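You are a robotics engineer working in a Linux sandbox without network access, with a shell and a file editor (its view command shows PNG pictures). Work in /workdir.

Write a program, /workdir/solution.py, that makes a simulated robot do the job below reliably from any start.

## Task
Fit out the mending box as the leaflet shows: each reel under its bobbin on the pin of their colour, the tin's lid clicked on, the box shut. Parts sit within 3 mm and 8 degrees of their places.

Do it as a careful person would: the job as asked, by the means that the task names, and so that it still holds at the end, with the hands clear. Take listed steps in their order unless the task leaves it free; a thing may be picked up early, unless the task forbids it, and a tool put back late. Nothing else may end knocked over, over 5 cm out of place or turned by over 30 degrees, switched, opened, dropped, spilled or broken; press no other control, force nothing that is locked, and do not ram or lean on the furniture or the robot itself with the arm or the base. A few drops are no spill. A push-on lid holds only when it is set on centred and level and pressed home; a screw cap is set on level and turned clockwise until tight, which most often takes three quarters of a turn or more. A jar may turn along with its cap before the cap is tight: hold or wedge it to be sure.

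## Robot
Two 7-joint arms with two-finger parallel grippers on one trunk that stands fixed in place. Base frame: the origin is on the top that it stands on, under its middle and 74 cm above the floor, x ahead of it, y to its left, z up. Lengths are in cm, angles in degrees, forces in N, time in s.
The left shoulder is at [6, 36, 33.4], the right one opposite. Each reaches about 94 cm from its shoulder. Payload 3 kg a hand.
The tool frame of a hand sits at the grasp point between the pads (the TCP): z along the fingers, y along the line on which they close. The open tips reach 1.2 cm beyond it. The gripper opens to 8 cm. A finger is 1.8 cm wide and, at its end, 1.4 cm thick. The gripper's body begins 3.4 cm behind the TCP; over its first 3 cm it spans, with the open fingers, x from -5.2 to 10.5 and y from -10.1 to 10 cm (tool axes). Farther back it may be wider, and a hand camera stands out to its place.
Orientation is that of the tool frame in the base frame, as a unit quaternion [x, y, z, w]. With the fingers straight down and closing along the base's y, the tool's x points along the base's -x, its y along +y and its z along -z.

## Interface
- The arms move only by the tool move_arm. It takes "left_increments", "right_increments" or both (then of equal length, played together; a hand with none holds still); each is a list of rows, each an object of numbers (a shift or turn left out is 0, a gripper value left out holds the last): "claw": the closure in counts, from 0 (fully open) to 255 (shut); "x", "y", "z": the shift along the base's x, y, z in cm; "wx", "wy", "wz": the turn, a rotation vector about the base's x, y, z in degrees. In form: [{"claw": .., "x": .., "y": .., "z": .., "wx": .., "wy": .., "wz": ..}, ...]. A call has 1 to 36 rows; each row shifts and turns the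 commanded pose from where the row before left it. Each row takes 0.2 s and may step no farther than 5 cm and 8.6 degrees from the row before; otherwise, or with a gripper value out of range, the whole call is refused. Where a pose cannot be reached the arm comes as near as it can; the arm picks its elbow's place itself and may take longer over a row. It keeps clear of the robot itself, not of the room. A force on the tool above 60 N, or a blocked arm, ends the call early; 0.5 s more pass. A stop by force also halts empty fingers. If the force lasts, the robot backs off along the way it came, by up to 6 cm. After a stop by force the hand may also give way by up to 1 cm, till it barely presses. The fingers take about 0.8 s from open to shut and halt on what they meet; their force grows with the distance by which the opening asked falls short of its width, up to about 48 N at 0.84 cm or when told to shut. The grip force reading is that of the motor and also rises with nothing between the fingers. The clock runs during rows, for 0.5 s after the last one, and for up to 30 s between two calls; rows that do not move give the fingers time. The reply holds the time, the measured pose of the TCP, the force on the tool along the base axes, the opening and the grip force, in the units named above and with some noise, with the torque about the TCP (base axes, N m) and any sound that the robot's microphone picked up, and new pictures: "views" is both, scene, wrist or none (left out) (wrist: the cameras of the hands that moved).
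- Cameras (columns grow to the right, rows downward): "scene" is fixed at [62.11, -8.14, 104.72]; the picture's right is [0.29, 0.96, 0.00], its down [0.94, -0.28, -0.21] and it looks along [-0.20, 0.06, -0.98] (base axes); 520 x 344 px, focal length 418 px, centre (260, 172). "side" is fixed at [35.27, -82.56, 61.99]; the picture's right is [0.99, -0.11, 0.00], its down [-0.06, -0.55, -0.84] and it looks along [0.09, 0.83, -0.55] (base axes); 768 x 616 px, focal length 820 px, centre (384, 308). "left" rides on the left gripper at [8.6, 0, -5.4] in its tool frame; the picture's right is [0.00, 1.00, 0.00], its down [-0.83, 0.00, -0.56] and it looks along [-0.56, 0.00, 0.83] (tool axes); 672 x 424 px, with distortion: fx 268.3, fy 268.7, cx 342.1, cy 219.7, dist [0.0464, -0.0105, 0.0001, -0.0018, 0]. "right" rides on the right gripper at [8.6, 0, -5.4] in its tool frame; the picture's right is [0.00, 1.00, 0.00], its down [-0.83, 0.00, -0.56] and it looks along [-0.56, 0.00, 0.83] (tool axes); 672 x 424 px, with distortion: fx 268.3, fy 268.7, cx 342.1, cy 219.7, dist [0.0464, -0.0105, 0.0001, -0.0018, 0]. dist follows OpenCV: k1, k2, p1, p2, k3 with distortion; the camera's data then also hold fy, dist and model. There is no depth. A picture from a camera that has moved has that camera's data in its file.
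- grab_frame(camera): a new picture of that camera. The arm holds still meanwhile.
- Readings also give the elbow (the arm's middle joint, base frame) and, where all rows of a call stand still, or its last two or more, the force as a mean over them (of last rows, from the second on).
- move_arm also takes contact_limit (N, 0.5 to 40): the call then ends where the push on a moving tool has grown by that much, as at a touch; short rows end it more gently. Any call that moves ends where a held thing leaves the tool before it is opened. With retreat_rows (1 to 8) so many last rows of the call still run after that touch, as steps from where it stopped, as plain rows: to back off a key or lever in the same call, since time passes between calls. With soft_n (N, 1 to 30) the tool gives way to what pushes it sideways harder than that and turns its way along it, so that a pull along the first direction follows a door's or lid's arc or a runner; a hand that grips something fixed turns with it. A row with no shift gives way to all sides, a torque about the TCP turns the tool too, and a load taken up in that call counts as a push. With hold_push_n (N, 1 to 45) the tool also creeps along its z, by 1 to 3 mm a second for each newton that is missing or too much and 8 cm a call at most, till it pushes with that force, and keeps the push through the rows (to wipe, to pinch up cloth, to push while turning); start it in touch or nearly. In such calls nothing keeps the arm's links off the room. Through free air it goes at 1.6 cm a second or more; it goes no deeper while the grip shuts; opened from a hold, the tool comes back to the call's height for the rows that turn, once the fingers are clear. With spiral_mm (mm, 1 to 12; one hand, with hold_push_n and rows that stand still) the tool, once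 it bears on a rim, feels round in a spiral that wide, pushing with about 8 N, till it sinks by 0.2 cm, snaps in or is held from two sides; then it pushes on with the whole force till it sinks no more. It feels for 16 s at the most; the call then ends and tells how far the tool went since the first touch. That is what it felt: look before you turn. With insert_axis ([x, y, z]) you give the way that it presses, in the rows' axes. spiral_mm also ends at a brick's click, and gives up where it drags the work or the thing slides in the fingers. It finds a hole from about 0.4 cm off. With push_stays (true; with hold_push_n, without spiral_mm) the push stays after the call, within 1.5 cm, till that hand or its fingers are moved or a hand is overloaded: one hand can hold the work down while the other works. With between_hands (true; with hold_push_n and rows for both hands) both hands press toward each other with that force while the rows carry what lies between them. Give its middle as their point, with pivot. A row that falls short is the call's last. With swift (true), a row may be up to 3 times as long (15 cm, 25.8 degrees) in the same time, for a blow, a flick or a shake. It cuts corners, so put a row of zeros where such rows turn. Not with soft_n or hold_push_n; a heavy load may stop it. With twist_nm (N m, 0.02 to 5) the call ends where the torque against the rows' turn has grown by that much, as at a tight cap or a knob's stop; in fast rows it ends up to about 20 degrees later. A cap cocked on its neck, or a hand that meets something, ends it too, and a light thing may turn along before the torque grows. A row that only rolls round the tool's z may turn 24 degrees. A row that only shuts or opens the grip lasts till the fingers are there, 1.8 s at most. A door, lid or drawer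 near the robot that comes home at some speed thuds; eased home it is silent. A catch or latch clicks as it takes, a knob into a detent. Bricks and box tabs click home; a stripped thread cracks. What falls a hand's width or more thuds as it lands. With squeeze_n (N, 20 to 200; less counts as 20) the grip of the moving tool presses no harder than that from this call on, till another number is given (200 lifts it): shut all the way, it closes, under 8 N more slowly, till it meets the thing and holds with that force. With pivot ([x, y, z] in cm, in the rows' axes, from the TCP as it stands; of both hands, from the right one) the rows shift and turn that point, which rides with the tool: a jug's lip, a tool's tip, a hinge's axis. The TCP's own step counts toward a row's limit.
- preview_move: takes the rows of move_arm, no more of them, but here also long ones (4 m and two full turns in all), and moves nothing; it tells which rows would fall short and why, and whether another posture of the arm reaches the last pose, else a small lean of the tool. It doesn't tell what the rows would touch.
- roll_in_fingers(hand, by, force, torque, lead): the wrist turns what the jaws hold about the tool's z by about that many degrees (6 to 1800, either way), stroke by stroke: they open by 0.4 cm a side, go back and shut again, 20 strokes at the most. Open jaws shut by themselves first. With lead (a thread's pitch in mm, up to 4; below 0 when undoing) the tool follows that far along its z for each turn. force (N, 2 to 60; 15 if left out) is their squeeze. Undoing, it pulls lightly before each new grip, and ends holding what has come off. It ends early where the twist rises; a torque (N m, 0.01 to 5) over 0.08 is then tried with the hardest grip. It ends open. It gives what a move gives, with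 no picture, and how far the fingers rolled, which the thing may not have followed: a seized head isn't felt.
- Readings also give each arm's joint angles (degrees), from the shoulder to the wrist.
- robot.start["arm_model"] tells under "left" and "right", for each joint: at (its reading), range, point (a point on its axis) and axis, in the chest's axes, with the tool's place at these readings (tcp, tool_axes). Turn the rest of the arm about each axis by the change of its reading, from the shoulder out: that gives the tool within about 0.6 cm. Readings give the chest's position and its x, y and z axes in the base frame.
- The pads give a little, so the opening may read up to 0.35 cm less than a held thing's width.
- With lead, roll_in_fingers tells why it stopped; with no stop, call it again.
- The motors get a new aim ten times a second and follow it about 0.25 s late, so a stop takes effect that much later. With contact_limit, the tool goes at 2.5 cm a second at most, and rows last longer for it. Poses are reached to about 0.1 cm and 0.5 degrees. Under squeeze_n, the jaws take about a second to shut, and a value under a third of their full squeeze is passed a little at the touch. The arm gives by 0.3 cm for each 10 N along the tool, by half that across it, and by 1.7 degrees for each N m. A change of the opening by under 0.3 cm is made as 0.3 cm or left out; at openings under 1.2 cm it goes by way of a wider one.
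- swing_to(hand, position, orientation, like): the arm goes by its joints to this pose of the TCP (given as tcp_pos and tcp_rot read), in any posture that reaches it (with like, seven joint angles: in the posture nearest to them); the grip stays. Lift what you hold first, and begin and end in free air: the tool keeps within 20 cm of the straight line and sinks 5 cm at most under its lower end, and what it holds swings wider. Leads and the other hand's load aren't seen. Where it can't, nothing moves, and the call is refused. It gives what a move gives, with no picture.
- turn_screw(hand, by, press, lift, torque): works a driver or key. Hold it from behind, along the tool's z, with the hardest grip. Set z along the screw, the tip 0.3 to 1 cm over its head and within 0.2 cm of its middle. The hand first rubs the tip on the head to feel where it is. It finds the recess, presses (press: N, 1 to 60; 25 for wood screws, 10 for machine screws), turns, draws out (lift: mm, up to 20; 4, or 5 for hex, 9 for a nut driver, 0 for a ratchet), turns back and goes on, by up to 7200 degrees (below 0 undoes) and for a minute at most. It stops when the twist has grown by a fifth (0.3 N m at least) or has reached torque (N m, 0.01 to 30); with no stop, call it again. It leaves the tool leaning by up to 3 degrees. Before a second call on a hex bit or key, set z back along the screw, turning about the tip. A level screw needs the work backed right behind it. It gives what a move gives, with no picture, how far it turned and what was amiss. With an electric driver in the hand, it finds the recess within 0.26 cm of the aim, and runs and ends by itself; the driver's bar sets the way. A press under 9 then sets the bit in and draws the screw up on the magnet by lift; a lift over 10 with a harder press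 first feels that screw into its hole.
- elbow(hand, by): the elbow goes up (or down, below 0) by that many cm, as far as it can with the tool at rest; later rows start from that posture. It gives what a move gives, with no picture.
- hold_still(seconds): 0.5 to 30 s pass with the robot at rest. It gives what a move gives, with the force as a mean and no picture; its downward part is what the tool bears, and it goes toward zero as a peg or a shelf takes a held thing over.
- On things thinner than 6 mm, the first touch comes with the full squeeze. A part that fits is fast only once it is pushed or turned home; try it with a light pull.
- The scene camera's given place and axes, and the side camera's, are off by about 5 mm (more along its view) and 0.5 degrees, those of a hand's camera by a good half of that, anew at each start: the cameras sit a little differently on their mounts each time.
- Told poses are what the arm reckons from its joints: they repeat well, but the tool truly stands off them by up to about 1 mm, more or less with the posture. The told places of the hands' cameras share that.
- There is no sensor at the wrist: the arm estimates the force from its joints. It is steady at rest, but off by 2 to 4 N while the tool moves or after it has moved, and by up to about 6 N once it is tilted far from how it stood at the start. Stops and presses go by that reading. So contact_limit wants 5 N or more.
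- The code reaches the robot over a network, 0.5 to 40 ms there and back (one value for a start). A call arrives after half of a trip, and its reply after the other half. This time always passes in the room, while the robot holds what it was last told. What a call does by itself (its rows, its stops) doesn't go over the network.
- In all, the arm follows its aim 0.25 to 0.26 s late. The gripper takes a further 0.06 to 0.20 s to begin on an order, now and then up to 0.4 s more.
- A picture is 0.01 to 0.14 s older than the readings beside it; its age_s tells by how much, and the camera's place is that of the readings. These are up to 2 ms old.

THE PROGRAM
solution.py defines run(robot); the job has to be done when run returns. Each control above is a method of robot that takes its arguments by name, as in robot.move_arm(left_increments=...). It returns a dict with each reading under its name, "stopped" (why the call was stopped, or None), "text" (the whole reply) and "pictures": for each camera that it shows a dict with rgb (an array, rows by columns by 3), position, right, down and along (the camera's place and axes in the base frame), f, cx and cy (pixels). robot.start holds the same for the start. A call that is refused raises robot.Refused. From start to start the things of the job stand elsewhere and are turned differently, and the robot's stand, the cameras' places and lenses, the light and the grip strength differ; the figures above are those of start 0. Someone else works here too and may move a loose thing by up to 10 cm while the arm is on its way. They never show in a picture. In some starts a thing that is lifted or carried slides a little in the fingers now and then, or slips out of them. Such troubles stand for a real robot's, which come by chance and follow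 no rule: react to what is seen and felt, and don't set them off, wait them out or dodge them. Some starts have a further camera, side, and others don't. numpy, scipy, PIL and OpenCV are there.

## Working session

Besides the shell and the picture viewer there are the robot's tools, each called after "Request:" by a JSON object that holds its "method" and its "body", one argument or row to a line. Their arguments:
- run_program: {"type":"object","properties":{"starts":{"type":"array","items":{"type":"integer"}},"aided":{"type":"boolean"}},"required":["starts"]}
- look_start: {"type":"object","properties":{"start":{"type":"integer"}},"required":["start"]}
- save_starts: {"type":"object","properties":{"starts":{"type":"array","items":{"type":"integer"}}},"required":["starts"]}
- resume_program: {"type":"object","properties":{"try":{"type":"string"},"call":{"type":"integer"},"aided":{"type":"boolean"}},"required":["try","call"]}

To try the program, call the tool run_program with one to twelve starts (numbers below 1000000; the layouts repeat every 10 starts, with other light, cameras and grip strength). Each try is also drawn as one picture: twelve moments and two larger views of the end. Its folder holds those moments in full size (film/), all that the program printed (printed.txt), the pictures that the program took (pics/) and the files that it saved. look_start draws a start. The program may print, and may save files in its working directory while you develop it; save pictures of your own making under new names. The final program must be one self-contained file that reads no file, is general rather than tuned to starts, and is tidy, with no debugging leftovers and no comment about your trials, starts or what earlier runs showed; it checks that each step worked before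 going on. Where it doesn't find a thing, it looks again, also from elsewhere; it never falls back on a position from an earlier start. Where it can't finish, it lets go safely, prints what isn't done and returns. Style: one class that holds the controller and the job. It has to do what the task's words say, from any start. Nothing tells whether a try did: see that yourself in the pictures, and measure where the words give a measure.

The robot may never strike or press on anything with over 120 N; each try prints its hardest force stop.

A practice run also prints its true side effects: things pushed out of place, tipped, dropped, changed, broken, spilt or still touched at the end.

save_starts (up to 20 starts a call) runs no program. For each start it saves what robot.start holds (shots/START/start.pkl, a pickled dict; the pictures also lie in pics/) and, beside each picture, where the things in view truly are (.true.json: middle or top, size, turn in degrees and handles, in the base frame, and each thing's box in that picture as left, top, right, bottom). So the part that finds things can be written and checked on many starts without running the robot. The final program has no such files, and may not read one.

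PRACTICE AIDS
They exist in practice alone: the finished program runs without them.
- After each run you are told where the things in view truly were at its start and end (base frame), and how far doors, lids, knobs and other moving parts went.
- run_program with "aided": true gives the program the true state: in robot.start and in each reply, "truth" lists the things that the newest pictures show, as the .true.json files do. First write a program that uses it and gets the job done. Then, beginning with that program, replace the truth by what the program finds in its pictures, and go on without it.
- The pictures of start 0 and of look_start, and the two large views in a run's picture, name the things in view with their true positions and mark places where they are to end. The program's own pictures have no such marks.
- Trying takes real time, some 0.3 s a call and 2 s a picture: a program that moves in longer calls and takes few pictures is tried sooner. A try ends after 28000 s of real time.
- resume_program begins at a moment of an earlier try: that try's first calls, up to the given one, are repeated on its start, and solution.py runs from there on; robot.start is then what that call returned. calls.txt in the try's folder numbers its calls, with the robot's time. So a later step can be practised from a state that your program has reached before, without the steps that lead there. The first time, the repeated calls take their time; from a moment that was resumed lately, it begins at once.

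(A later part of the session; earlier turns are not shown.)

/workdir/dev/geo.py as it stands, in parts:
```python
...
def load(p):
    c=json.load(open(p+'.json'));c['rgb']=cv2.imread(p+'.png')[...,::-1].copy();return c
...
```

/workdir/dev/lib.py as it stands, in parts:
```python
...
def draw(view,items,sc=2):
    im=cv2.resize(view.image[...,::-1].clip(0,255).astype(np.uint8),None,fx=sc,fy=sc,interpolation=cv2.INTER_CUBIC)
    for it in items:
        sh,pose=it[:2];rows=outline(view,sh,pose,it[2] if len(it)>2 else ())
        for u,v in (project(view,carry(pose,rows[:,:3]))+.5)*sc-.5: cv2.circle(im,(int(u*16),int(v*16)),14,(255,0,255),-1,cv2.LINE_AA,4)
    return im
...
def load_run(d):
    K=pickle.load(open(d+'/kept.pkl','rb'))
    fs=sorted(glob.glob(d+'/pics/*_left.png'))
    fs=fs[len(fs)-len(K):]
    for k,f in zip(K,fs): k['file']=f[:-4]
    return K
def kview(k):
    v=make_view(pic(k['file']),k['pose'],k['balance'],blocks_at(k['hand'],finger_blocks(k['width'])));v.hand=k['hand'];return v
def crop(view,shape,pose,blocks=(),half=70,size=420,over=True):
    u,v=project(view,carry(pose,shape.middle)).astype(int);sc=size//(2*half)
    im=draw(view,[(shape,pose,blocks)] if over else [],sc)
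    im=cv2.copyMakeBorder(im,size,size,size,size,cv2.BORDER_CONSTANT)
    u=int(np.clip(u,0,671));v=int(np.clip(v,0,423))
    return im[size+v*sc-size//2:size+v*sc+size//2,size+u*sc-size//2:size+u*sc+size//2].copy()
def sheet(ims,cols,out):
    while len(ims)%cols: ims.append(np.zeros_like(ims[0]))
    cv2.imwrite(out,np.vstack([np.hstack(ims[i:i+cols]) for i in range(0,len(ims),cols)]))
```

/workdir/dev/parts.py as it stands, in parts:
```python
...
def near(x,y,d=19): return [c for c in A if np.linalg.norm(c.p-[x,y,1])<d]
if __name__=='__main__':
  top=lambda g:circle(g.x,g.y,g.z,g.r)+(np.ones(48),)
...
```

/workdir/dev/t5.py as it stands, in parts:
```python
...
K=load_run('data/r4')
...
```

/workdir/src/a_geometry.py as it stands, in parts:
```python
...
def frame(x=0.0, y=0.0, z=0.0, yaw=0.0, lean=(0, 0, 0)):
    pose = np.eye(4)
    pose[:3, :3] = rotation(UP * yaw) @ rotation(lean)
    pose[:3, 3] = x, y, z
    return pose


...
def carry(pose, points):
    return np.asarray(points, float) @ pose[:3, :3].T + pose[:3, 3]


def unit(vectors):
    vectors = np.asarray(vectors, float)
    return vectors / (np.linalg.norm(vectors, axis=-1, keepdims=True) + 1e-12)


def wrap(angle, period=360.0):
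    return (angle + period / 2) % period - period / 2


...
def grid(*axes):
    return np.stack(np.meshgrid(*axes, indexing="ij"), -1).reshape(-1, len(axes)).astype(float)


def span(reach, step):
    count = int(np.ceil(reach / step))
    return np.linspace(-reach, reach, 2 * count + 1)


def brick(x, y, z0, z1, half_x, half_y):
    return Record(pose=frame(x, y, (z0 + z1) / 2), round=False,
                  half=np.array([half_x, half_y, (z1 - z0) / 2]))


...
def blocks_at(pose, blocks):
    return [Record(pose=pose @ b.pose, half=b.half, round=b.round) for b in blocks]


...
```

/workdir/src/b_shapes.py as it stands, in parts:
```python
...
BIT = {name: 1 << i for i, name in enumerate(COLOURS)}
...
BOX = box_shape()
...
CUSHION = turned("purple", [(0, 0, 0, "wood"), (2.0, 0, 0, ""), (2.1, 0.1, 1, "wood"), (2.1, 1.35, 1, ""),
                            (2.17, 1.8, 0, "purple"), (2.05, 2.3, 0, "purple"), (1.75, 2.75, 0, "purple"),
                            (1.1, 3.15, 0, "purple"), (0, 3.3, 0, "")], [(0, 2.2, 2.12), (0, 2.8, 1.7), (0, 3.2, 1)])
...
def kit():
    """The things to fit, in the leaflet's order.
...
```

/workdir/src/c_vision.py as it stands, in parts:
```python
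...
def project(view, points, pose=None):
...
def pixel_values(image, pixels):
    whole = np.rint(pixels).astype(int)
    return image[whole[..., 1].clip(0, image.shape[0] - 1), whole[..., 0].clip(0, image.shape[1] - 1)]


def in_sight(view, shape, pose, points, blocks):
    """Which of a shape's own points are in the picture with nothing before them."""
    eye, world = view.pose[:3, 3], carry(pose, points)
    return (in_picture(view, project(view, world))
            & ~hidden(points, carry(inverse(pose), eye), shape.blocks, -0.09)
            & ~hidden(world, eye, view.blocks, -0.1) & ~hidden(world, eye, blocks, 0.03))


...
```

Request:
{"method": "run_program", "body": {
  "starts": [1,2,3]
}}

```text
start 1: the program ran to its end; ended at 199 s after 117 calls; force stops 0; side effects: none; picture: runs/005_start1/film.png
truly, at the start (base frame, cm): long divider middle [44.9, -5.7, 2.1], turned 40.0 degrees; short divider middle [42.9, -14.6, 2.1], turned 40.0 degrees; short divider middle [57.1, -2.8, 2.1], turned 40.0 degrees; red cotton reel middle [55.0, 28.1, 2.4], turned 40.0 degrees; red wound bobbin middle [54.5, 19.8, 1.2], turned 40.0 degrees; yellow cotton reel middle [46.3, 20.8, 2.4], turned 40.0 degrees; yellow wound bobbin middle [63.3, 27.1, 1.2], turned 40.0 degrees; green cotton reel middle [59.4, 31.7, 2.4], turned 40.0 degrees; green wound bobbin middle [50.1, 16.2, 1.2], turned 40.0 degrees; blue cotton reel middle [50.7, 24.4, 2.4], turned 40.0 degrees; blue wound bobbin middle [58.9, 23.5, 1.2], turned 40.0 degrees; pincushion middle [66.9, 21.0, 2.3], turned 40.0 degrees; round tape measure middle [55.4, 11.4, 1.5], turned 40.0 degrees; thread wax cake middle [71.7, 15.3, 1.5], turned 40.0 degrees; button tin middle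 [61.1, 16.2, 1.7], turned 40.0 degrees; thimble middle [62.1, 7.3, 1.7], turned 40.0 degrees
truly, at the end (base frame, cm): long divider middle [36.7, 4.2, 2.6], turned 40.0 degrees; short divider middle [39.8, 6.7, 2.6], turned 130.0 degrees; short divider middle [33.7, 1.6, 2.6], turned 130.0 degrees; red cotton reel middle [26.6, 0.9, 2.9], turned -30.0 degrees; red wound bobbin middle [54.5, 19.8, 1.2], turned 40.0 degrees; yellow cotton reel middle [46.3, 20.8, 2.4], turned 40.0 degrees; yellow wound bobbin middle [63.3, 27.1, 1.2], turned 40.0 degrees; green cotton reel middle [59.4, 31.7, 2.4], turned 40.0 degrees; green wound bobbin middle [50.1, 16.2, 1.2], turned 40.0 degrees; blue cotton reel middle [50.7, 24.4, 2.4], turned 40.0 degrees; blue wound bobbin middle [58.9, 23.5, 1.2], turned 40.0 degrees; pincushion middle [66.9, 21.0, 2.3], turned 40.0 degrees; round tape measure middle [55.4, 11.4, 1.5], turned 40.0 degrees; thread wax cake middle [71.7, 15.3, 1.5], turned 40.0 degrees; button tin middle [61.1, 16.2, 1.7], turned 40.0 degrees; thimble middle [62.1, 7.3, 1.7], turned 40.0 degrees
yellow reel: it is no longer where it was
yellow reel: it is no longer where it was
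yellow reel: it is no longer where it was
Stopped, as the yellow reel could not be fitted. Not done: yellow reel, green reel, blue reel, red bobbin, yellow bobbin, green bobbin, blue bobbin, thimble, wax cake, pincushion, button tin, tape measure, tin's lid, box's lid

start 2: the program ran to its end; ended at 159 s after 79 calls; force stops 0; side effects: none; picture: runs/005_start2/film.png
truly, at the start (base frame, cm): long divider middle [47.0, -6.0, 2.3], turned 38.0 degrees; short divider middle [44.7, -14.8, 2.3], turned 38.0 degrees; short divider middle [59.2, -3.4, 2.3], turned 38.0 degrees; red cotton reel middle [57.9, 27.5, 2.6], turned 38.0 degrees; red wound bobbin middle [57.1, 19.3, 1.4], turned 38.0 degrees; yellow cotton reel middle [48.9, 20.5, 2.6], turned 38.0 degrees; yellow wound bobbin middle [66.1, 26.4, 1.4], turned 38.0 degrees; green cotton reel middle [62.3, 31.1, 2.6], turned 38.0 degrees; green wound bobbin middle [52.7, 15.8, 1.4], turned 38.0 degrees; blue cotton reel middle [53.4, 24.0, 2.6], turned 38.0 degrees; blue wound bobbin middle [61.6, 22.8, 1.4], turned 38.0 degrees; pincushion middle [69.5, 20.2, 2.5], turned 38.0 degrees; round tape measure middle [57.8, 10.9, 1.7], turned 38.0 degrees; thread wax cake middle [74.2, 14.3, 1.7], turned 38.0 degrees; button tin middle [63.7, 15.6, 1.9], turned 38.0 degrees; thimble middle [64.4, 6.6, 1.9], turned 38.0 degrees
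truly, at the end (base frame, cm): long divider middle [38.9, 4.1, 2.8], turned 39.0 degrees; short divider middle [44.7, -14.8, 2.3], turned 38.0 degrees; short divider middle [59.2, -3.4, 2.3], turned 38.0 degrees; red cotton reel middle [57.9, 27.5, 2.6], turned 38.0 degrees; red wound bobbin middle [57.1, 19.3, 1.4], turned 38.0 degrees; yellow cotton reel middle [48.9, 20.5, 2.6], turned 38.0 degrees; yellow wound bobbin middle [66.1, 26.4, 1.4], turned 38.0 degrees; green cotton reel middle [62.3, 31.1, 2.6], turned 38.0 degrees; green wound bobbin middle [52.7, 15.8, 1.4], turned 38.0 degrees; blue cotton reel middle [53.4, 24.0, 2.6], turned 38.0 degrees; blue wound bobbin middle [61.6, 22.8, 1.4], turned 38.0 degrees; pincushion middle [69.5, 20.2, 2.5], turned 38.0 degrees; round tape measure middle [57.8, 10.9, 1.7], turned 38.0 degrees; thread wax cake middle [74.2, 14.3, 1.7], turned 38.0 degrees; button tin middle [63.7, 15.6, 1.9], turned 38.0 degrees; thimble middle [64.4, 6.6, 1.9], turned 38.0 degrees
first short divider: it is no longer where it was
first short divider: it is no longer where it was
first short divider: the grip missed it
Stopped, as the first short divider could not be fitted. Not done: first short divider, second short divider, red reel, yellow reel, green reel, blue reel, red bobbin, yellow bobbin, green bobbin, blue bobbin, thimble, wax cake, pincushion, button tin, tape measure, tin's lid, box's lid

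start 3: the program ran to its end; ended at 472 s after 329 calls; force stops 0; side effects: none; picture: runs/005_start3/film.png
truly, at the start (base frame, cm): long divider middle [46.4, -4.1, 2.0], turned 42.0 degrees; short divider middle [44.7, -13.0, 2.0], turned 42.0 degrees; short divider middle [58.4, -0.8, 2.0], turned 42.0 degrees; red cotton reel middle [55.4, 30.0, 2.3], turned 42.0 degrees; red wound bobbin middle [55.1, 21.8, 1.1], turned 42.0 degrees; yellow cotton reel middle [46.9, 22.5, 2.3], turned 42.0 degrees; yellow wound bobbin middle [63.7, 29.3, 1.1], turned 42.0 degrees; green cotton reel middle [59.7, 33.8, 2.3], turned 42.0 degrees; green wound bobbin middle [50.9, 18.0, 1.1], turned 42.0 degrees; blue cotton reel middle [51.2, 26.2, 2.3], turned 42.0 degrees; blue wound bobbin middle [59.4, 25.5, 1.1], turned 42.0 degrees; pincushion middle [67.5, 23.4, 2.3], turned 42.0 degrees; round tape measure middle [56.3, 13.4, 1.4], turned 42.0 degrees; thread wax cake middle [72.5, 17.8, 1.4], turned 42.0 degrees; button tin middle [61.9, 18.4, 1.7], turned 42.0 degrees; thimble middle [63.1, 9.5, 1.6], turned 42.0 degrees
truly, at the end (base frame, cm): long divider middle [37.9, 5.5, 2.5], turned 42.0 degrees; short divider middle [40.9, 8.3, 2.5], turned 132.0 degrees; short divider middle [34.9, 2.9, 2.5], turned 132.0 degrees; red cotton reel middle [28.0, 1.9, 2.8], turned -28.0 degrees; red wound bobbin middle [28.0, 1.9, 5.2], turned -28.0 degrees; yellow cotton reel middle [30.7, 4.2, 2.8], turned 107.0 degrees; yellow wound bobbin middle [30.7, 4.2, 5.2], turned -13.0 degrees; green cotton reel middle [40.0, 12.6, 2.8], turned -49.0 degrees; green wound bobbin middle [40.0, 12.6, 5.2], turned -24.0 degrees; blue cotton reel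 middle [42.7, 15.0, 2.8], turned 92.0 degrees; blue wound bobbin middle [42.7, 15.0, 5.2], turned -28.0 degrees; pincushion middle [34.4, -2.7, 2.8], turned -83.0 degrees; round tape measure middle [46.4, 8.1, 1.9], turned 21.0 degrees; thread wax cake middle [36.6, 9.6, 1.9], turned -49.0 degrees; button tin middle [40.4, 2.8, 2.2], turned 10.0 degrees; thimble middle [34.0, 7.2, 2.1], turned -8.0 degrees
```

```bash
ls /workdir/runs
```

```text
002_start0
003_start0
004_start0
005_start1
005_start2
005_start3
```

```bash
cd /workdir && for s in 1 2 3; do python3 -c "
import pickle;K=pickle.load(open('runs/005_start$s/kept.pkl','rb'));print(len(K),K[-1]['wall'],K[-1]['clock'])"; done; grep -vE "settle|in hand|NOTE|track box" runs/005_start1/log.txt | cut -c1-130 | sed -n '7,26p;48,70p'; echo;  grep -vE "settle|in hand|NOTE" runs/005_start2/log.txt | cut -c1-130 | sed -n '7,70p'
```

```text
50 352.9065773487091 197.1
35 235.97181749343872 153.1
138 1001.2042498588562 470.6
[v4] mount [-0.092, -0.089, -0.139, -0.096, 0.229, 0.404] wobble [0.008, 0.027, 0.018, 0.034, 0.037, 0.041] [36.63  4.24  1.07] 40
[v4] balance [53. 52. 40.] [0.88 0.93 1.18]
[v8]   spot box's lid e0.73 c1.00 [-27.    -4.94   0.05] yaw 90.0 axis [0. 0.] [0.2, 0.08]
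[v8]   spot long divider e0.54 c0.99 [ -0.02 -13.     0.01] yaw -0.2 axis [0. 0.] [0.28, 0.24]
[v8]   spot first short divider e0.52 c0.98 [ 11.19 -18.54   0.01] yaw -0.2 axis [0. 0.] [0.49, 0.49]
[v8]   spot second short divider e0.49 c0.99 [ -7.22 -18.49   0.01] yaw -0.2 axis [0. 0.] [0.45, 0.36]
[v8]   spot tin's lid e0.77 c1.00 [ 27.54 -14.08   0.02] yaw -0.0 axis [0. 0.] []
[v8]   spot tape measure e0.78 c0.95 [19.   -6.54 -0.01] yaw -0.0 axis [0. 0.] []
[v8]   spot pincushion e0.64 c0.76 [34.02 -6.56  0.03] yaw -0.0 axis [0. 0.] []
[v8]   spot button tin e0.50 c1.00 [26.51 -6.55 -0.02] yaw -0.0 axis [0. 0.] []
[v8]   spot red reel e0.68 c0.92 [29.42  6.44 -0.  ] yaw -0.0 axis [0. 0.] [0.0, 0.0]
[v8]   spot yellow reel e0.57 c0.42 [17.99  6.48 -0.02] yaw -0.0 axis [0. 0.] []
[v8]   spot yellow reel e0.57 c0.42 [17.99  6.48 -0.02] yaw -0.0 axis [0. 0.] []
[v8]   spot green reel e0.64 c0.83 [35.12  6.43 -0.01] yaw -0.0 axis [0. 0.] []
[v8]   spot blue reel e0.64 c0.65 [23.71  6.45 -0.01] yaw -0.0 axis [0. 0.] []
[v8]   spot wax cake e0.71 c0.99 [ 34.02 -14.07   0.01] yaw -0.0 axis [0. 0.] []
[v8]   spot red bobbin e0.55 c0.91 [23.75  0.47 -0.01] yaw -0.0 axis [0. 0.] [0.0, 0.0]
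[v8]   spot yellow bobbin e0.64 c0.88 [35.12  0.45 -0.  ] yaw -0.0 axis [0. 0.] []
[v8]   spot green bobbin e0.58 c0.92 [17.99  0.49 -0.02] yaw -0.0 axis [0. 0.] []
[v8]   spot blue bobbin e0.61 c0.99 [29.42  0.46 -0.  ] yaw -0.0 axis [0. 0.] [0.12]
[v29]   result 78 e0.92 c1.00 [-0.03 -0.04  0.04] yaw 0.0 axis [ 0.3 -0. ]
[v29] == red reel 125.90
[v30]   locate e0.64 c0.93 [ 0.04 -0.06 -0.  ] yaw -0.0 axis [0. 0.]
[v31]   low e0.56 c0.93 [-0.01 -0.   -0.  ] yaw -0.0 axis [0. 0.]
[v31]   gripped 2.41 21.10 [-0.07  0.   -3.08]
[v32]   place yaw 179.85 -35.31 4.30
[v34]   inserted [-0.   -0.03  0.01] [0.2, -1.2, 3.6] 2.41
[v36]   result 129 e0.60 c1.00 [-0.    0.06 -0.04] yaw 0.0 axis [ 0.4 -0.1]
[v36] == yellow reel 149.60
[v40]   spot yellow reel e0.58 c0.47 [17.98  6.45  0.01] yaw -0.0 axis [0. 0.] []
[v41]   locate e0.59 c0.36 [ 0.07  0.03 -0.01] yaw -0.0 axis [0. 0.]
[v41]   spot yellow reel e0.59 c0.36 [18.05  6.49 -0.01] yaw -0.0 axis [0. 0.] []
[v41] TROUBLE it is no longer where it was
[v41] == yellow reel 165.50
[v44]   spot yellow reel e0.59 c0.71 [18.04  6.4   0.04] yaw -0.0 axis [0. 0.] []
[v45]   locate e0.60 c0.39 [ 0.02  0.04 -0.01] yaw -0.0 axis [0. 0.]
[v45]   spot yellow reel e0.60 c0.39 [18.05  6.46 -0.01] yaw -0.0 axis [0. 0.] []
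[v45] TROUBLE it is no longer where it was
[v45] == yellow reel 181.20
[v48]   spot yellow reel e0.58 c0.75 [18.05  6.37  0.05] yaw -0.0 axis [0. 0.] []
[v49]   locate e0.61 c0.36 [ 0.02  0.1  -0.  ] yaw -0.0 axis [0. 0.]
[v49]   spot yellow reel e0.61 c0.36 [18.06  6.49  0.02] yaw -0.0 axis [0. 0.] []
[v49] TROUBLE it is no longer where it was

[v4] mount [-0.703, -0.101, 0.848, -0.011, -0.117, 0.105] wobble [0.027, 0.034, 0.028, 0.129, 0.016, 0.024] [38.85  4.25  1.33] 38
[v4] balance [49. 50. 52.] [1.   1.01 1.  ]
[v8]   spot box's lid e0.75 c0.99 [-26.95  -5.09   0.02] yaw 90.1 axis [0. 0.] [0.23, 0.23]
[v8]   spot long divider e0.44 c1.00 [ -0.03 -12.97   0.02] yaw 0.2 axis [0. 0.] [0.41, 0.4]
[v8]   spot first short divider e0.54 c1.00 [ 11.16 -18.45   0.02] yaw 0.2 axis [0. 0.] [0.44, 0.44]
[v8]   spot second short divider e0.58 c1.00 [ 11.21 -18.41   0.02] yaw 0.1 axis [0. 0.] [0.44, 0.44]
[v8]   spot tin's lid e0.75 c1.00 [ 27.5  -13.97   0.02] yaw 0.0 axis [0. 0.] []
[v8]   spot tape measure e0.73 c0.99 [18.97 -6.42  0.03] yaw 0.0 axis [0. 0.] []
[v8]   spot pincushion e0.56 c0.86 [33.99 -6.39  0.03] yaw 0.0 axis [0. 0.] []
[v8]   spot button tin e0.48 c1.00 [26.47 -6.4   0.01] yaw 0.0 axis [0. 0.] []
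[v8]   spot red reel e0.68 c1.00 [29.33  6.65  0.01] yaw 0.0 axis [0. 0.] []
[v8]   spot yellow reel e0.60 c0.99 [17.94  6.57  0.03] yaw 0.0 axis [0. 0.] [0.06]
[v8]   spot green reel e0.65 c1.00 [35.06  6.64  0.01] yaw 0.0 axis [0. 0.] []
[v8]   spot blue reel e0.67 c1.00 [23.59  6.65  0.01] yaw 0.0 axis [0. 0.] []
[v8]   spot wax cake e0.71 c1.00 [ 33.99 -13.91   0.02] yaw 0.0 axis [0. 0.] []
[v8]   spot red bobbin e0.63 c0.96 [23.68  0.62 -0.  ] yaw 0.0 axis [0. 0.] []
[v8]   spot yellow bobbin e0.69 c0.96 [35.07  0.63  0.  ] yaw 0.0 axis [0. 0.] []
[v8]   spot green bobbin e0.62 c0.95 [17.94  0.61 -0.01] yaw 0.0 axis [0. 0.] []
[v8]   spot blue bobbin e0.67 c0.96 [29.37  0.64 -0.  ] yaw 0.0 axis [0. 0.] []
[v8]   spot thimble e0.50 c1.00 [ 21.47 -13.93  -0.01] yaw 0.0 axis [0. 0.] [0.15]
[v8] == long divider 32.60
[v9]   locate e0.77 c1.00 [ 0.04 -0.06  0.01] yaw -0.2 axis [0. 0.]
[v10]   low e0.77 c1.00 [0.01 0.   0.01] yaw 0.0 axis [0. 0.]
[v10]   gripped 0.32 58.70 [-0.06  0.   -2.52]
[v11]   place yaw -179.96 -52.68 4.69
[v12]   track box 833 e0.62 c0.93 [-0.02 -0.    0.02] yaw -0.0 axis [0. 0.]
[v13]   inserted [ 0.01  0.03 -0.04] [-1.3, 1.3, 2.4] 0.32
[v15]   track box 795 e0.63 c0.80 [-0.03 -0.01 -0.02] yaw 0.0 axis [0. 0.]
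[v15]   result 206 e0.87 c1.00 [-0.01 -0.    0.02] yaw -0.0 axis [-0.2 -0. ]
[v15] == first short divider 81.80
[v16]   locate e0.22 c0.00 [ 0.4   0.11 -0.  ] yaw -1.0 axis [0. 0.]
[v16]   spot first short divider []  []
[v16] TROUBLE it is no longer where it was
[v16] == first short divider 84.50
[v17]   track box 1001 e0.54 c0.89 [-0.01  0.03 -0.02] yaw -0.0 axis [0. 0.]
[v19]   spot first short divider e0.10 c0.47 [ 18.76 -22.14   0.  ] yaw 4.6 axis [0. 0.] []
[v23]   spot first short divider e0.56 c1.00 [ 11.18 -18.36  -0.  ] yaw -0.0 axis [0. 0.] [0.49, 0.39]
[v24]   locate e0.53 c1.00 [-0.9  -0.14  0.  ] yaw -0.1 axis [0. 0.]
[v25]   locate e0.31 c0.47 [-0.23  0.51  0.  ] yaw 0.5 axis [0. 0.]
[v25]   spot first short divider e0.29 c1.00 [  1.6  -24.21  -0.  ] yaw 17.9 axis [0. 0.] []
[v25] TROUBLE it is no longer where it was
[v25] == first short divider 117.80
[v26]   track box 1007 e0.54 c0.88 [-0.01  0.02  0.02] yaw -0.0 axis [0. 0.]
[v28]   spot first short divider []  []
[v32]   spot first short divider e0.47 c1.00 [ 39.1  -12.41  -0.01] yaw 90.0 axis [0. 0.] [0.45, 0.45]
[v33]   locate e0.54 c1.00 [0.52 0.07 0.  ] yaw -0.0 axis [0. 0.]
[v34]   low e0.39 c0.43 [-0.3   0.01  0.01] yaw -0.0 axis [0. 0.]
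[v34]   gripped 0.00 45.20 [ 1.73  0.   -2.58]
[v34] TROUBLE the grip missed it
```

View /workdir/runs/005_start3/film.png

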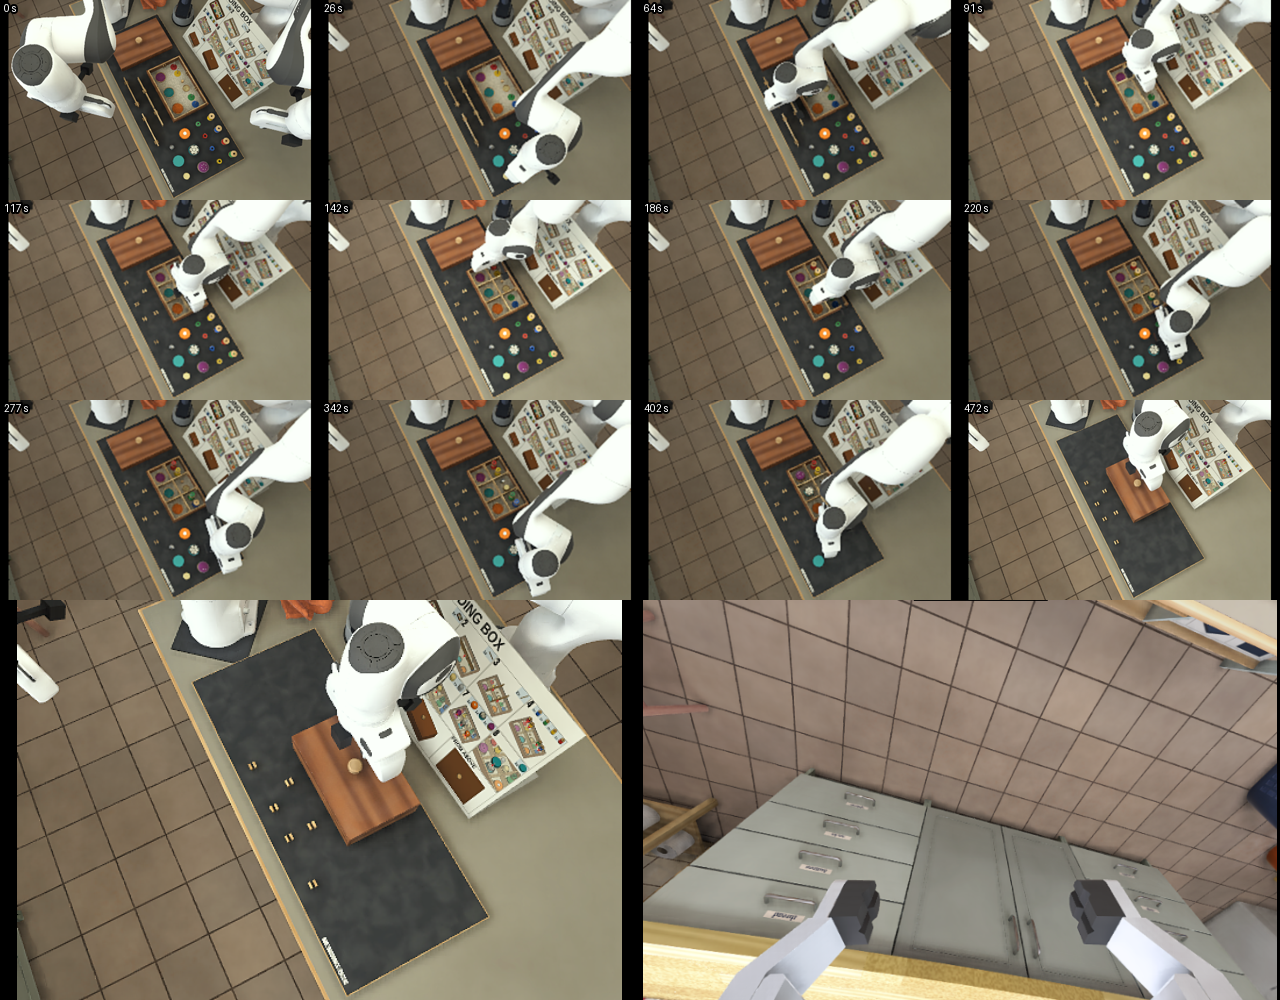

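```bash
cd /workdir && grep -vE "settle|track box|spot|locate| low " runs/005_start3/log.txt | sed -e 's/axis//g' -e "s/'the force on the tool changed by as much'//" | cut -c1-150 | sed -n '/== thimble/,$p'; grep settle runs/005_start3/log.txt | sed -n '1,24p'; python3 - <<'EOF'
exec(open('/workdir/dev/lib.py').read())
ims=[]
for s,i in ((1,41),(1,5),(2,5),(2,7)):
    K=load_run(f'runs/005_start{s}');ims.append(draw(kview(K[i]),[],1))
sheet(ims,2,'/tmp/a.png')
EOF
```

```text
[v85] == thimble 293.90
[v87]   gripped 1.80 22.60 [-0.04  0.   -1.82]
[v88]   in hand e0.34 c0.57 [-0.03 -0.   -1.82] yaw 131.8  [0.3 0.2] | e0.42 c0.62 [ 0.02 -0.02 -1.82] yaw 131.8  [0.3 0.2]
[v88]   place yaw 178.22 -49.31 2.98
[v89]   in hand e0.24 c0.23 [ 0.02 -0.01 -1.82] yaw 131.8  [0.3 0.2] | e0.23 c0.25 [ 0.32 -0.02 -1.46] yaw 131.8  [-1.7  0.2]
[v90]   in hand e0.29 c0.60 [ 0.02 -0.01 -1.82] yaw 131.8  [0.3 0.2] | e0.35 c0.66 [-0.32 -0.01 -1.48] yaw 131.8  [-1.8  0.2]
[v90]   NOTE 312.50 {'stopped in row 9 (left hand)': } [0.1, -0.9, 0.2]
[v90]   inserted [0.04 0.07 0.03] [0.1, -0.9, 0.2] 1.80
[v91]   in hand e0.41 c0.95 [ 0.02 -0.01 -1.82] yaw 131.8  [0.3 0.2] | e0.39 c0.93 [-0.07 -0.   -1.74] yaw 131.8  [0.3 0.2]
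[v92]   result 84 e0.53 c0.96 [-0.01 -0.04  0.03] yaw -0.0  [-0.3 -0.2]
[v92] == wax cake 315.50
[v94]   gripped 2.39 22.20 [ 0.01  0.   -1.88]
[v95]   in hand e0.55 c0.87 [-0.   -0.   -1.89] yaw 91.6  [0.2 0.2] | e0.60 c0.87 [-0.03 -0.01 -1.89] yaw 91.6  [0.3 0.2]
[v95]   place yaw 178.23 -54.24 2.18
[v96]   in hand e0.46 c0.38 [-0.04 -0.01 -1.89] yaw 91.6  [0.3 0.2] | e0.44 c0.38 [-0.08 -0.01 -1.87] yaw 91.6  [1.2 0.2]
[v97]   in hand e0.49 c0.00 [-0.04 -0.01 -1.89] yaw 91.6  [0.3 0.2] | e0.51 c0.00 [ 0.11 -0.01 -1.98] yaw 91.6  [1.  0.2]
[v97]   NOTE 335.20 {'stopped in row 5 (left hand)': } [1.3, -2.0, -1.3]
[v97]   inserted [-0.01 -0.03  0.02] [1.3, -2.0, -1.3] 2.39
[v98]   in hand e0.00 c0.00 [-0.04 -0.01 -1.89] yaw 91.6  [0.3 0.2] | e0.00 c0.00 [-0.44 -0.01 -2.65] yaw 91.6  [-11.7   0.2]
[v99]   result 72 e0.72 c0.98 [0.   0.   0.01] yaw -0.0  [-0.6  0. ]
[v99] == pincushion 338.10
[v101]   gripped 4.10 21.90 [-0.05  0.   -1.88]
[v102]   in hand e0.35 c0.91 [-0.06 -0.   -1.88] yaw 101.7  [ 0.1 -0.1] | e0.39 c0.91 [-0.07 -0.   -1.89] yaw 101.7  [ 0.1 -0.1]
[v102]   place yaw 133.25 -86.24 1.52
[v103]   in hand e0.25 c0.86 [-0.07 -0.   -1.89] yaw 101.7  [ 0.1 -0.1] | SLID e0.37 c0.81 [-0.2  -0.01 -1.74] yaw 101.7  [ 1.5 -0.1]
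[v104]   in hand e0.25 c0.77 [-0.2  -0.01 -1.74] yaw 101.7  [ 1.5 -0.1] | SLID e0.40 c0.71 [-0.22  0.01 -1.63] yaw 101.7  [-1.9 -0.1]
[v104]   NOTE 359.70 {'stopped in row 4 (left hand)': } [-0.1, -2.3, 1.5]
[v104]   inserted [-0.02 -0.01  0.35] [-0.1, -2.3, 1.5] 4.10
[v105]   in hand e0.31 c0.64 [-0.22  0.01 -1.63] yaw 101.7  [-1.9 -0.1] | e0.26 c0.74 [ 0.12 -0.01 -1.85] yaw 101.7  [-2.1 -0.1]
[v106]   in hand e0.29 c0.72 [-0.22  0.01 -1.63] yaw 101.7  [-1.9 -0.1] | SLID e0.41 c0.78 [-0.23  0.   -1.71] yaw 101.7  [ 1.4 -0.1]
[v107]   in hand e0.32 c0.76 [-0.23  0.   -1.71] yaw 101.7  [ 1.4 -0.1] | e0.39 c0.73 [-0.17  0.01 -1.69] yaw 101.7  [-1.9 -0.1]
[v107]   NOTE 367.80 {'stopped in row 5 (left hand)': } [1.1, -0.5, -0.7]
[v107]   inserted [-0.04  0.05  0.2 ] [1.1, -0.5, -0.7] 4.10
[v108]   in hand e0.20 c0.73 [-0.23  0.   -1.71] yaw 101.7  [ 1.4 -0.1] | SLID e0.30 c0.68 [-0.01 -0.02 -1.72] yaw 101.7  [-1.1 -0.1]
[v109]   result 69 e0.27 c0.87 [-0.04  0.    0.07] yaw 0.0  [ 0.6 -0.4]
[v109] == button tin 370.90
[v111]   gripped 4.05 22.20 [-0.01  0.   -1.96]
[v112]   in hand e0.62 c0.92 [-0.   -0.01 -1.96] yaw 101.5  [-0.3  0.2] | e0.62 c0.92 [ 0.   -0.01 -1.96] yaw 101.5  [-0.2  0.3]
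[v112]   place yaw -131.96 -0.78 1.87
[v113]   in hand e0.47 c0.81 [ 0.   -0.01 -1.96] yaw 101.5  [-0.2  0.3] | e0.49 c0.81 [ 0.01 -0.01 -1.98] yaw 101.5  [-0.1  0.3]
[v114]   in hand e0.58 c0.65 [ 0.   -0.01 -1.96] yaw 101.5  [-0.2  0.3] | e0.58 c0.68 [-0.02 -0.02 -1.95] yaw 101.5  [-0.   0.4]
[v114]   NOTE 391.10 {'stopped in row 5 (left hand)': } [0.6, -1.9, 0.4]
[v114]   inserted [-0.02  0.05 -0.03] [0.6, -1.9, 0.4] 4.05
[v115]   in hand e0.54 c0.57 [ 0.01 -0.01 -1.96] yaw 101.5  [-0.2  0.3] | e0.54 c0.57 [ 0.04 -0.01 -1.96] yaw 101.5  [-0.7  0.3]
[v116]   result 166 e0.57 c0.66 [ 0.01 -0.03 -0.02] yaw 0.0  [0.3 0.4]
[v116] == tape measure 394.00
[v118]   gripped 4.28 22.40 [-0.07  0.   -1.9 ]
[v119]   in hand e0.82 c0.98 [-0.06  0.   -1.9 ] yaw 111.9  [ 0.1 -0.1] | e0.83 c0.98 [-0.05 -0.   -1.91] yaw 111.9  [ 0.2 -0.1]
[v119]   place yaw -131.91 -10.25 1.48
[v120]   in hand e0.65 c1.00 [-0.05 -0.   -1.91] yaw 111.9  [ 0.2 -0.1] | e0.64 c1.00 [-0.03  0.   -1.92] yaw 111.9  [ 0.1 -0.1]
[v121]   in hand e0.79 c0.92 [-0.05  0.   -1.91] yaw 111.9  [ 0.2 -0.1] | e0.79 c0.92 [-0.05  0.   -1.91] yaw 111.9  [ 0.2 -0.1]
[v121]   NOTE 411.00 {'stopped in row 5 (left hand)': } [-0.6, -1.6, 1.5]
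[v121]   inserted [-0.07  0.09  0.02] [-0.6, -1.6, 1.5] 4.28
[v122]   in hand e0.79 c0.84 [-0.04 -0.   -1.91] yaw 111.9  [ 0.2 -0.1] | e0.77 c0.83 [-0.02 -0.01 -1.93] yaw 111.9  [ 0.1 -0.1]
[v123]   result 134 e0.84 c0.91 [-0.01  0.1   0.01] yaw 0.0  [-0.  -0.2]
[v123] == tin's lid 413.90
[v125]   gripped 4.39 22.20 [-0.02  0.   -1.38]
[v126]   in hand e0.66 c1.00 [-0.02 -0.   -1.38] yaw 111.6  [0.2 0. ] | e0.70 c1.00 [-0.   -0.01 -1.39] yaw 111.6  [0.4 0. ]
[v126]   place yaw -131.99 -0.95 2.68
[v127]   in hand e0.51 c0.97 [-0.   -0.   -1.39] yaw 111.6  [0.4 0. ] | e0.55 c0.97 [ 0.01 -0.01 -1.4 ] yaw 111.6  [0.6 0.1]
[v128]   in hand e0.62 c0.97 [-0.   -0.   -1.39] yaw 111.6  [0.4 0. ] | e0.61 c0.97 [ 0.01 -0.   -1.4 ] yaw 111.6  [0.6 0.1]
[v128]   NOTE 432.20 {'stopped in row 6 (left hand)': } [0.4, -2.1, 2.9]
[v128]   inserted [0.06 0.   0.18] [0.4, -2.1, 2.9] 4.39
[v128]   NOTE 434.10 {'stopped in row 6 (left hand)': } [1.7, -2.4, -1.8]
[v128]   pushed [ 0.    0.03 -0.03] [1.7, -2.4, -1.8] 4.39
[v129]   in hand e0.22 c0.94 [-0.   -0.01 -1.39] yaw 111.6  [0.4 0. ] | SLID e0.62 c0.95 [ 0.04 -0.01 -1.16] yaw 111.6  [ 0.7 -0. ]
[v129]   NOTE 443.90 {'stopped in row 7 (left hand)': } [1.0, -4.0, 2.1]
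[v129]   press [0.06 0.1  0.04] [1.0, -4.0, 2.1]
[v129]   NOTE 446.00 {'heard': 'snap', 'stopped in row 8 (left hand)': } [1.3, -3.3, 3.2]
[v129]   press [ 0.08  0.09 -0.09] [1.3, -3.3, 3.2]
[v130]   result 94 e0.72 c0.95 [-0.04  0.02  0.03] yaw -0.0  [-0.3 -0.7]
[v130] == box's lid 447.10
[v132]   gripped 2.97 37.80 [ 0.04  0.   -4.72]
[v133]   in hand e0.55 c0.99 [ 0.04 -0.01 -4.72] yaw -89.9  [-0.1  0.1] | e0.59 c0.99 [ 0.04 -0.01 -4.73] yaw -89.9  [-0.1  0.1]
[v133]   place yaw -90.12 40.55 4.72
[v134]   in hand e0.60 c1.00 [ 0.03 -0.01 -4.73] yaw -89.9  [-0.2  0.1] | e0.62 c1.00 [ 0.03 -0.01 -4.73] yaw -89.9  [-0.2  0.1]
[v135]   in hand e0.58 c0.98 [ 0.03 -0.01 -4.73] yaw -89.9  [-0.2  0.1] | e0.59 c0.98 [ 0.03 -0.01 -4.73] yaw -89.9  [-0.2  0.1]
[v135]   NOTE 468.20 {'stopped in row 6 (left hand)': } [1.1, -1.6, -1.2]
[v135]   inserted [ 0.    0.02 -0.  ] [1.1, -1.6, -1.2] 2.95
[v136]   in hand e0.61 c0.99 [ 0.04 -0.01 -4.73] yaw -89.9  [-0.3  0.1] | e0.61 c0.99 [ 0.04 -0.01 -4.73] yaw -89.9  [-0.3  0.1]
[v137]   result 193 e0.68 c1.00 [ 0.04 -0.    0.01] yaw 0.0  [-0.  0.]
[v10]     settle [-0.04  0.03  0.04] [ 0.16  0.08 -0.11]
[v13]     settle [0.05 0.   0.06] [0.23 0.02 0.13]
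[v17]     settle [-0.03 -0.01 -0.06] [ 0.02  0.05 -0.1 ]
[v20]     settle [-0.05  0.01  0.02] [-0.17  0.09  0.4 ]
[v24]     settle [ 0.05 -0.03 -0.05] [ 0.09 -0.18  0.05]
[v27]     settle [-0.03 -0.    0.05] [-0.13 -0.06 -0.07]
[v31]     settle [ 0.09 -0.03 -0.05] [ 0.32  0.02 -0.07]
[v34]     settle [0.03 0.05 0.  ] [-0.22 -0.05  0.06]
[v38]     settle [0.05 0.02 0.04] [-0.01  0.08 -0.05]
[v41]     settle [-0.   -0.02 -0.02] [0.04 0.21 0.25]
[v45]     settle [ 0.05  0.02 -0.05] [-0.22 -0.14 -0.03]
[v48]     settle [-0.02 -0.05 -0.02] [ 0.26 -0.28 -0.22]
[v52]     settle [-0.02 -0.03  0.02] [ 0.21  0.1  -0.14]
[v55]     settle [-0.01 -0.03 -0.04] [ 0.21 -0.05 -0.19]
[v59]     settle [ 0.05 -0.04 -0.  ] [0.02 0.19 0.13]
[v62]     settle [-0.02 -0.05 -0.01] [ 0.03  0.04 -0.06]
[v66]     settle [-0.01  0.02  0.02] [ 0.32 -0.24 -0.24]
[v69]     settle [ 0.02 -0.08  0.03] [ 0.12 -0.09  0.13]
[v69]     settle [-0.04  0.03  0.04] [ 0.22  0.   -0.28]
[v73]     settle [0.09 0.02 0.05] [-0.02  0.25 -0.24]
[v76]     settle [-0.01  0.02  0.01] [ 0.11 -0.38 -0.04]
[v80]     settle [ 0.07 -0.01  0.05] [ 0.23 -0.35 -0.16]
[v83]     settle [-0.06  0.06  0.03] [0.32 0.15 0.2 ]
[v83]     settle [ 0.04 -0.01  0.  ] [-0.11  0.06 -0.2 ]
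```

View /tmp/a.png

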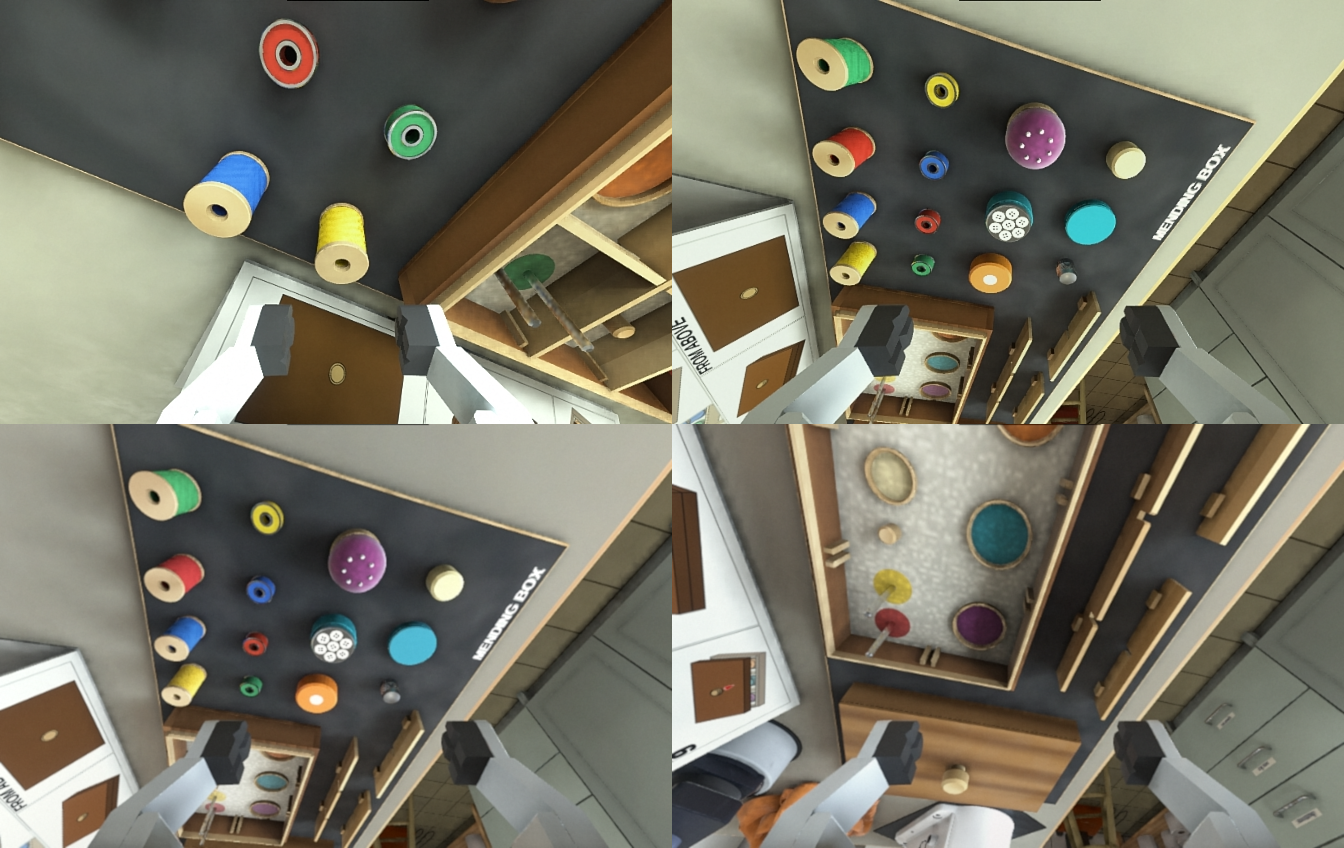

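```bash
cd /workdir && cat > dev/cols.py <<'EOF'
exec(open('/workdir/dev/lib.py').read())
from collections import defaultdict
T={t.name:t for t in kit()};NAME={v:k for k,v in BIT.items()}
LAY={'long divider':(0,-13,0),'first short divider':(-7.22,-18.5,0),'second short divider':(11.15,-18.5,0),"box's lid":(-27,-5,90),'tape measure':(19,-6.5,0),'button tin':(26.5,-6.5,0),'pincushion':(34,-6.5,0),'thimble':(21.5,-14,0),"tin's lid":(27.5,-14,0),'wax cake':(34,-14,0)}
for x,a,b in zip((18,23.7,29.4,35.1),'yellow blue red green'.split(),'green red blue yellow'.split()): LAY[a+' reel']=(x,6.5,0);LAY[b+' bobbin']=(x,.5,0)
def lay(mat): return {n:mat@frame(x,y,0,a) for n,(x,y,a) in LAY.items()}
if __name__=='__main__':
  S=defaultdict(list)
  for d in sys.argv[1:]:
    K=load_run(d);P=lay(K[5]['mat']);mats=[]
    for i,k in enumerate(K):
        if i<5 or k['held'] or (i>12 and i%2): continue
        v=kview(k);sm=cv2.GaussianBlur(v.image,(0,0),.7);hsv=cv2.cvtColor(sm/255,cv2.COLOR_RGB2HSV)
        here=[n for n in P if n not in k['done'] and (i<9 or (k['poses'].get(n) is not None and np.linalg.norm(k['poses'][n][:3,3]-P[n][:3,3])<.5))]
        allb={n:blocks_at(P[n],T[n].shape.blocks) for n in here};bx=blocks_at(k['box'],BOX.blocks+[brick(0,0,-1,0,12.8,8.3)])
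        g=carry(k['mat'],grid(span(36,2),span(14,2)-6,[0]));ok=in_sight(v,Record(blocks=[]),np.eye(4),g,bx+sum(allb.values(),[]))
        if ok.sum()>10: mats.append(np.median(pixel_values(sm,project(v,g[ok])),0))
        for n in here:
            sh=T[n].shape;pa=sh.patches;ok=in_sight(v,sh,P[n],pa[:,:3],bx+sum([b for m,b in allb.items() if m!=n],[]))
            w=carry(P[n],pa[:,:3]);ok&=(unit(v.pose[:3,3]-w)*(pa[:,3:6]@P[n][:3,:3].T)).sum(1)>.3
            for b in set(pa[ok,6]):
                m=ok&(pa[:,6]==b)
                if m.sum()>=4 and int(b) in NAME:
                    x=pixel_values(hsv,project(v,w[m]));c=NAME[int(b)]
                    if c=='red': x[:,0]=wrap(x[:,0])
                    S[c,n.split()[-1]].append(np.median(x,0))
    m=np.array(mats);r=m/m.mean(1,keepdims=True);print(d[-9:],'bal',K[6]['balance'],'mat',np.percentile(m.mean(1),(5,95)).round(),'R',np.percentile(r[:,0],(5,50,95)),'B',np.percentile(r[:,2],(5,50,95)))
  for key in sorted(S):
    x=np.array(S[key]);q=np.percentile(x,(1,50,99),axis=0);print(*key,len(x),'H',q[:,0].round(),'S',q[:,1],'V',q[:,2])
EOF
python3 dev/cols.py data/r4 runs/005_start*; python3 - <<'EOF'
exec(open('/workdir/dev/lib.py').read())
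K=load_run('runs/005_start3');ims=[]
for i in (5,100,101,102,103,104,108,109):
    k=K[i];v=kview(k);p=K[102]['poses']['pincushion'] if i<102 else v.hand@K[103]['in_hand'] if i<109 else k['box']@kit()[13].home
    ims.append(crop(v,CUSHION,p,half=80 if 100<i<109 else 48,size=480))
sheet(ims,4,'/tmp/a.png')
EOF
```

```text
data/r4 bal [0.93 0.98 1.09] mat [42. 99.] R [0.94 0.98 1.36] B [0.66 0.99 1.03]
05_start1 bal [0.88 0.93 1.18] mat [42. 72.] R [0.97 0.99 1.07] B [0.89 0.98 0.99]
05_start2 bal [1.   1.01 1.  ] mat [43. 65.] R [0.96 0.98 1.04] B [0.94 1.01 1.04]
05_start3 bal [0.94 1.01 1.06] mat [45. 74.] R [0.96 0.99 1.04] B [0.96 1.02 1.05]
blue bobbin 21 H [212. 216. 220.] S [0.58 0.66 0.76] V [0.5  0.72 0.89]
blue reel 17 H [214. 216. 219.] S [0.67 0.72 0.79] V [0.33 0.65 0.93]
brown lid 42 H [19. 28. 33.] S [0.33 0.5  0.61] V [0.44 0.64 0.83]
cream cake 16 H [39. 48. 55.] S [0.22 0.37 0.42] V [0.3  0.37 0.52]
green bobbin 28 H [135. 138. 144.] S [0.45 0.53 0.61] V [0.42 0.62 0.78]
green reel 12 H [132. 135. 142.] S [0.54 0.57 0.62] V [0.32 0.39 0.73]
orange measure 43 H [25. 32. 43.] S [0.5  0.65 0.88] V [0.35 0.91 1.  ]
pale cake 16 H [47. 64. 69.] S [0.05 0.14 0.29] V [0.67 0.94 1.  ]
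pale measure 33 H [ 32. 104. 228.] S [0.   0.03 0.06] V [0.74 0.97 1.  ]
pale tin 17 H [ 32.  74. 242.] S [0.02 0.03 0.09] V [0.7  0.87 0.95]
purple pincushion 17 H [307. 315. 331.] S [0.31 0.39 0.53] V [0.29 0.53 0.63]
red bobbin 21 H [2. 4. 9.] S [0.61 0.69 0.76] V [0.38 0.71 0.86]
red reel 7 H [-0.  1.  9.] S [0.65 0.74 0.79] V [0.36 0.68 0.77]
steel thimble 25 H [ 55.  94. 327.] S [0.02 0.04 0.13] V [0.26 0.58 0.72]
teal lid 30 H [169. 182. 192.] S [0.22 0.64 0.71] V [0.58 0.82 0.94]
teal tin 25 H [178. 185. 190.] S [0.58 0.72 0.8 ] V [0.18 0.24 0.47]
wood divider 46 H [29. 34. 39.] S [0.44 0.52 0.6 ] V [0.27 0.39 0.47]
wood lid 21 H [25. 36. 38.] S [0.4  0.5  0.56] V [0.38 0.49 0.6 ]
wood pincushion 13 H [29. 39. 44.] S [0.35 0.44 0.48] V [0.26 0.31 0.45]
wood reel 50 H [33. 42. 60.] S [0.17 0.33 0.38] V [0.51 0.86 1.  ]
yellow bobbin 15 H [47. 54. 58.] S [0.58 0.67 0.85] V [0.58 0.83 0.91]
yellow reel 16 H [44. 50. 60.] S [0.56 0.78 0.85] V [0.43 0.83 1.  ]
```

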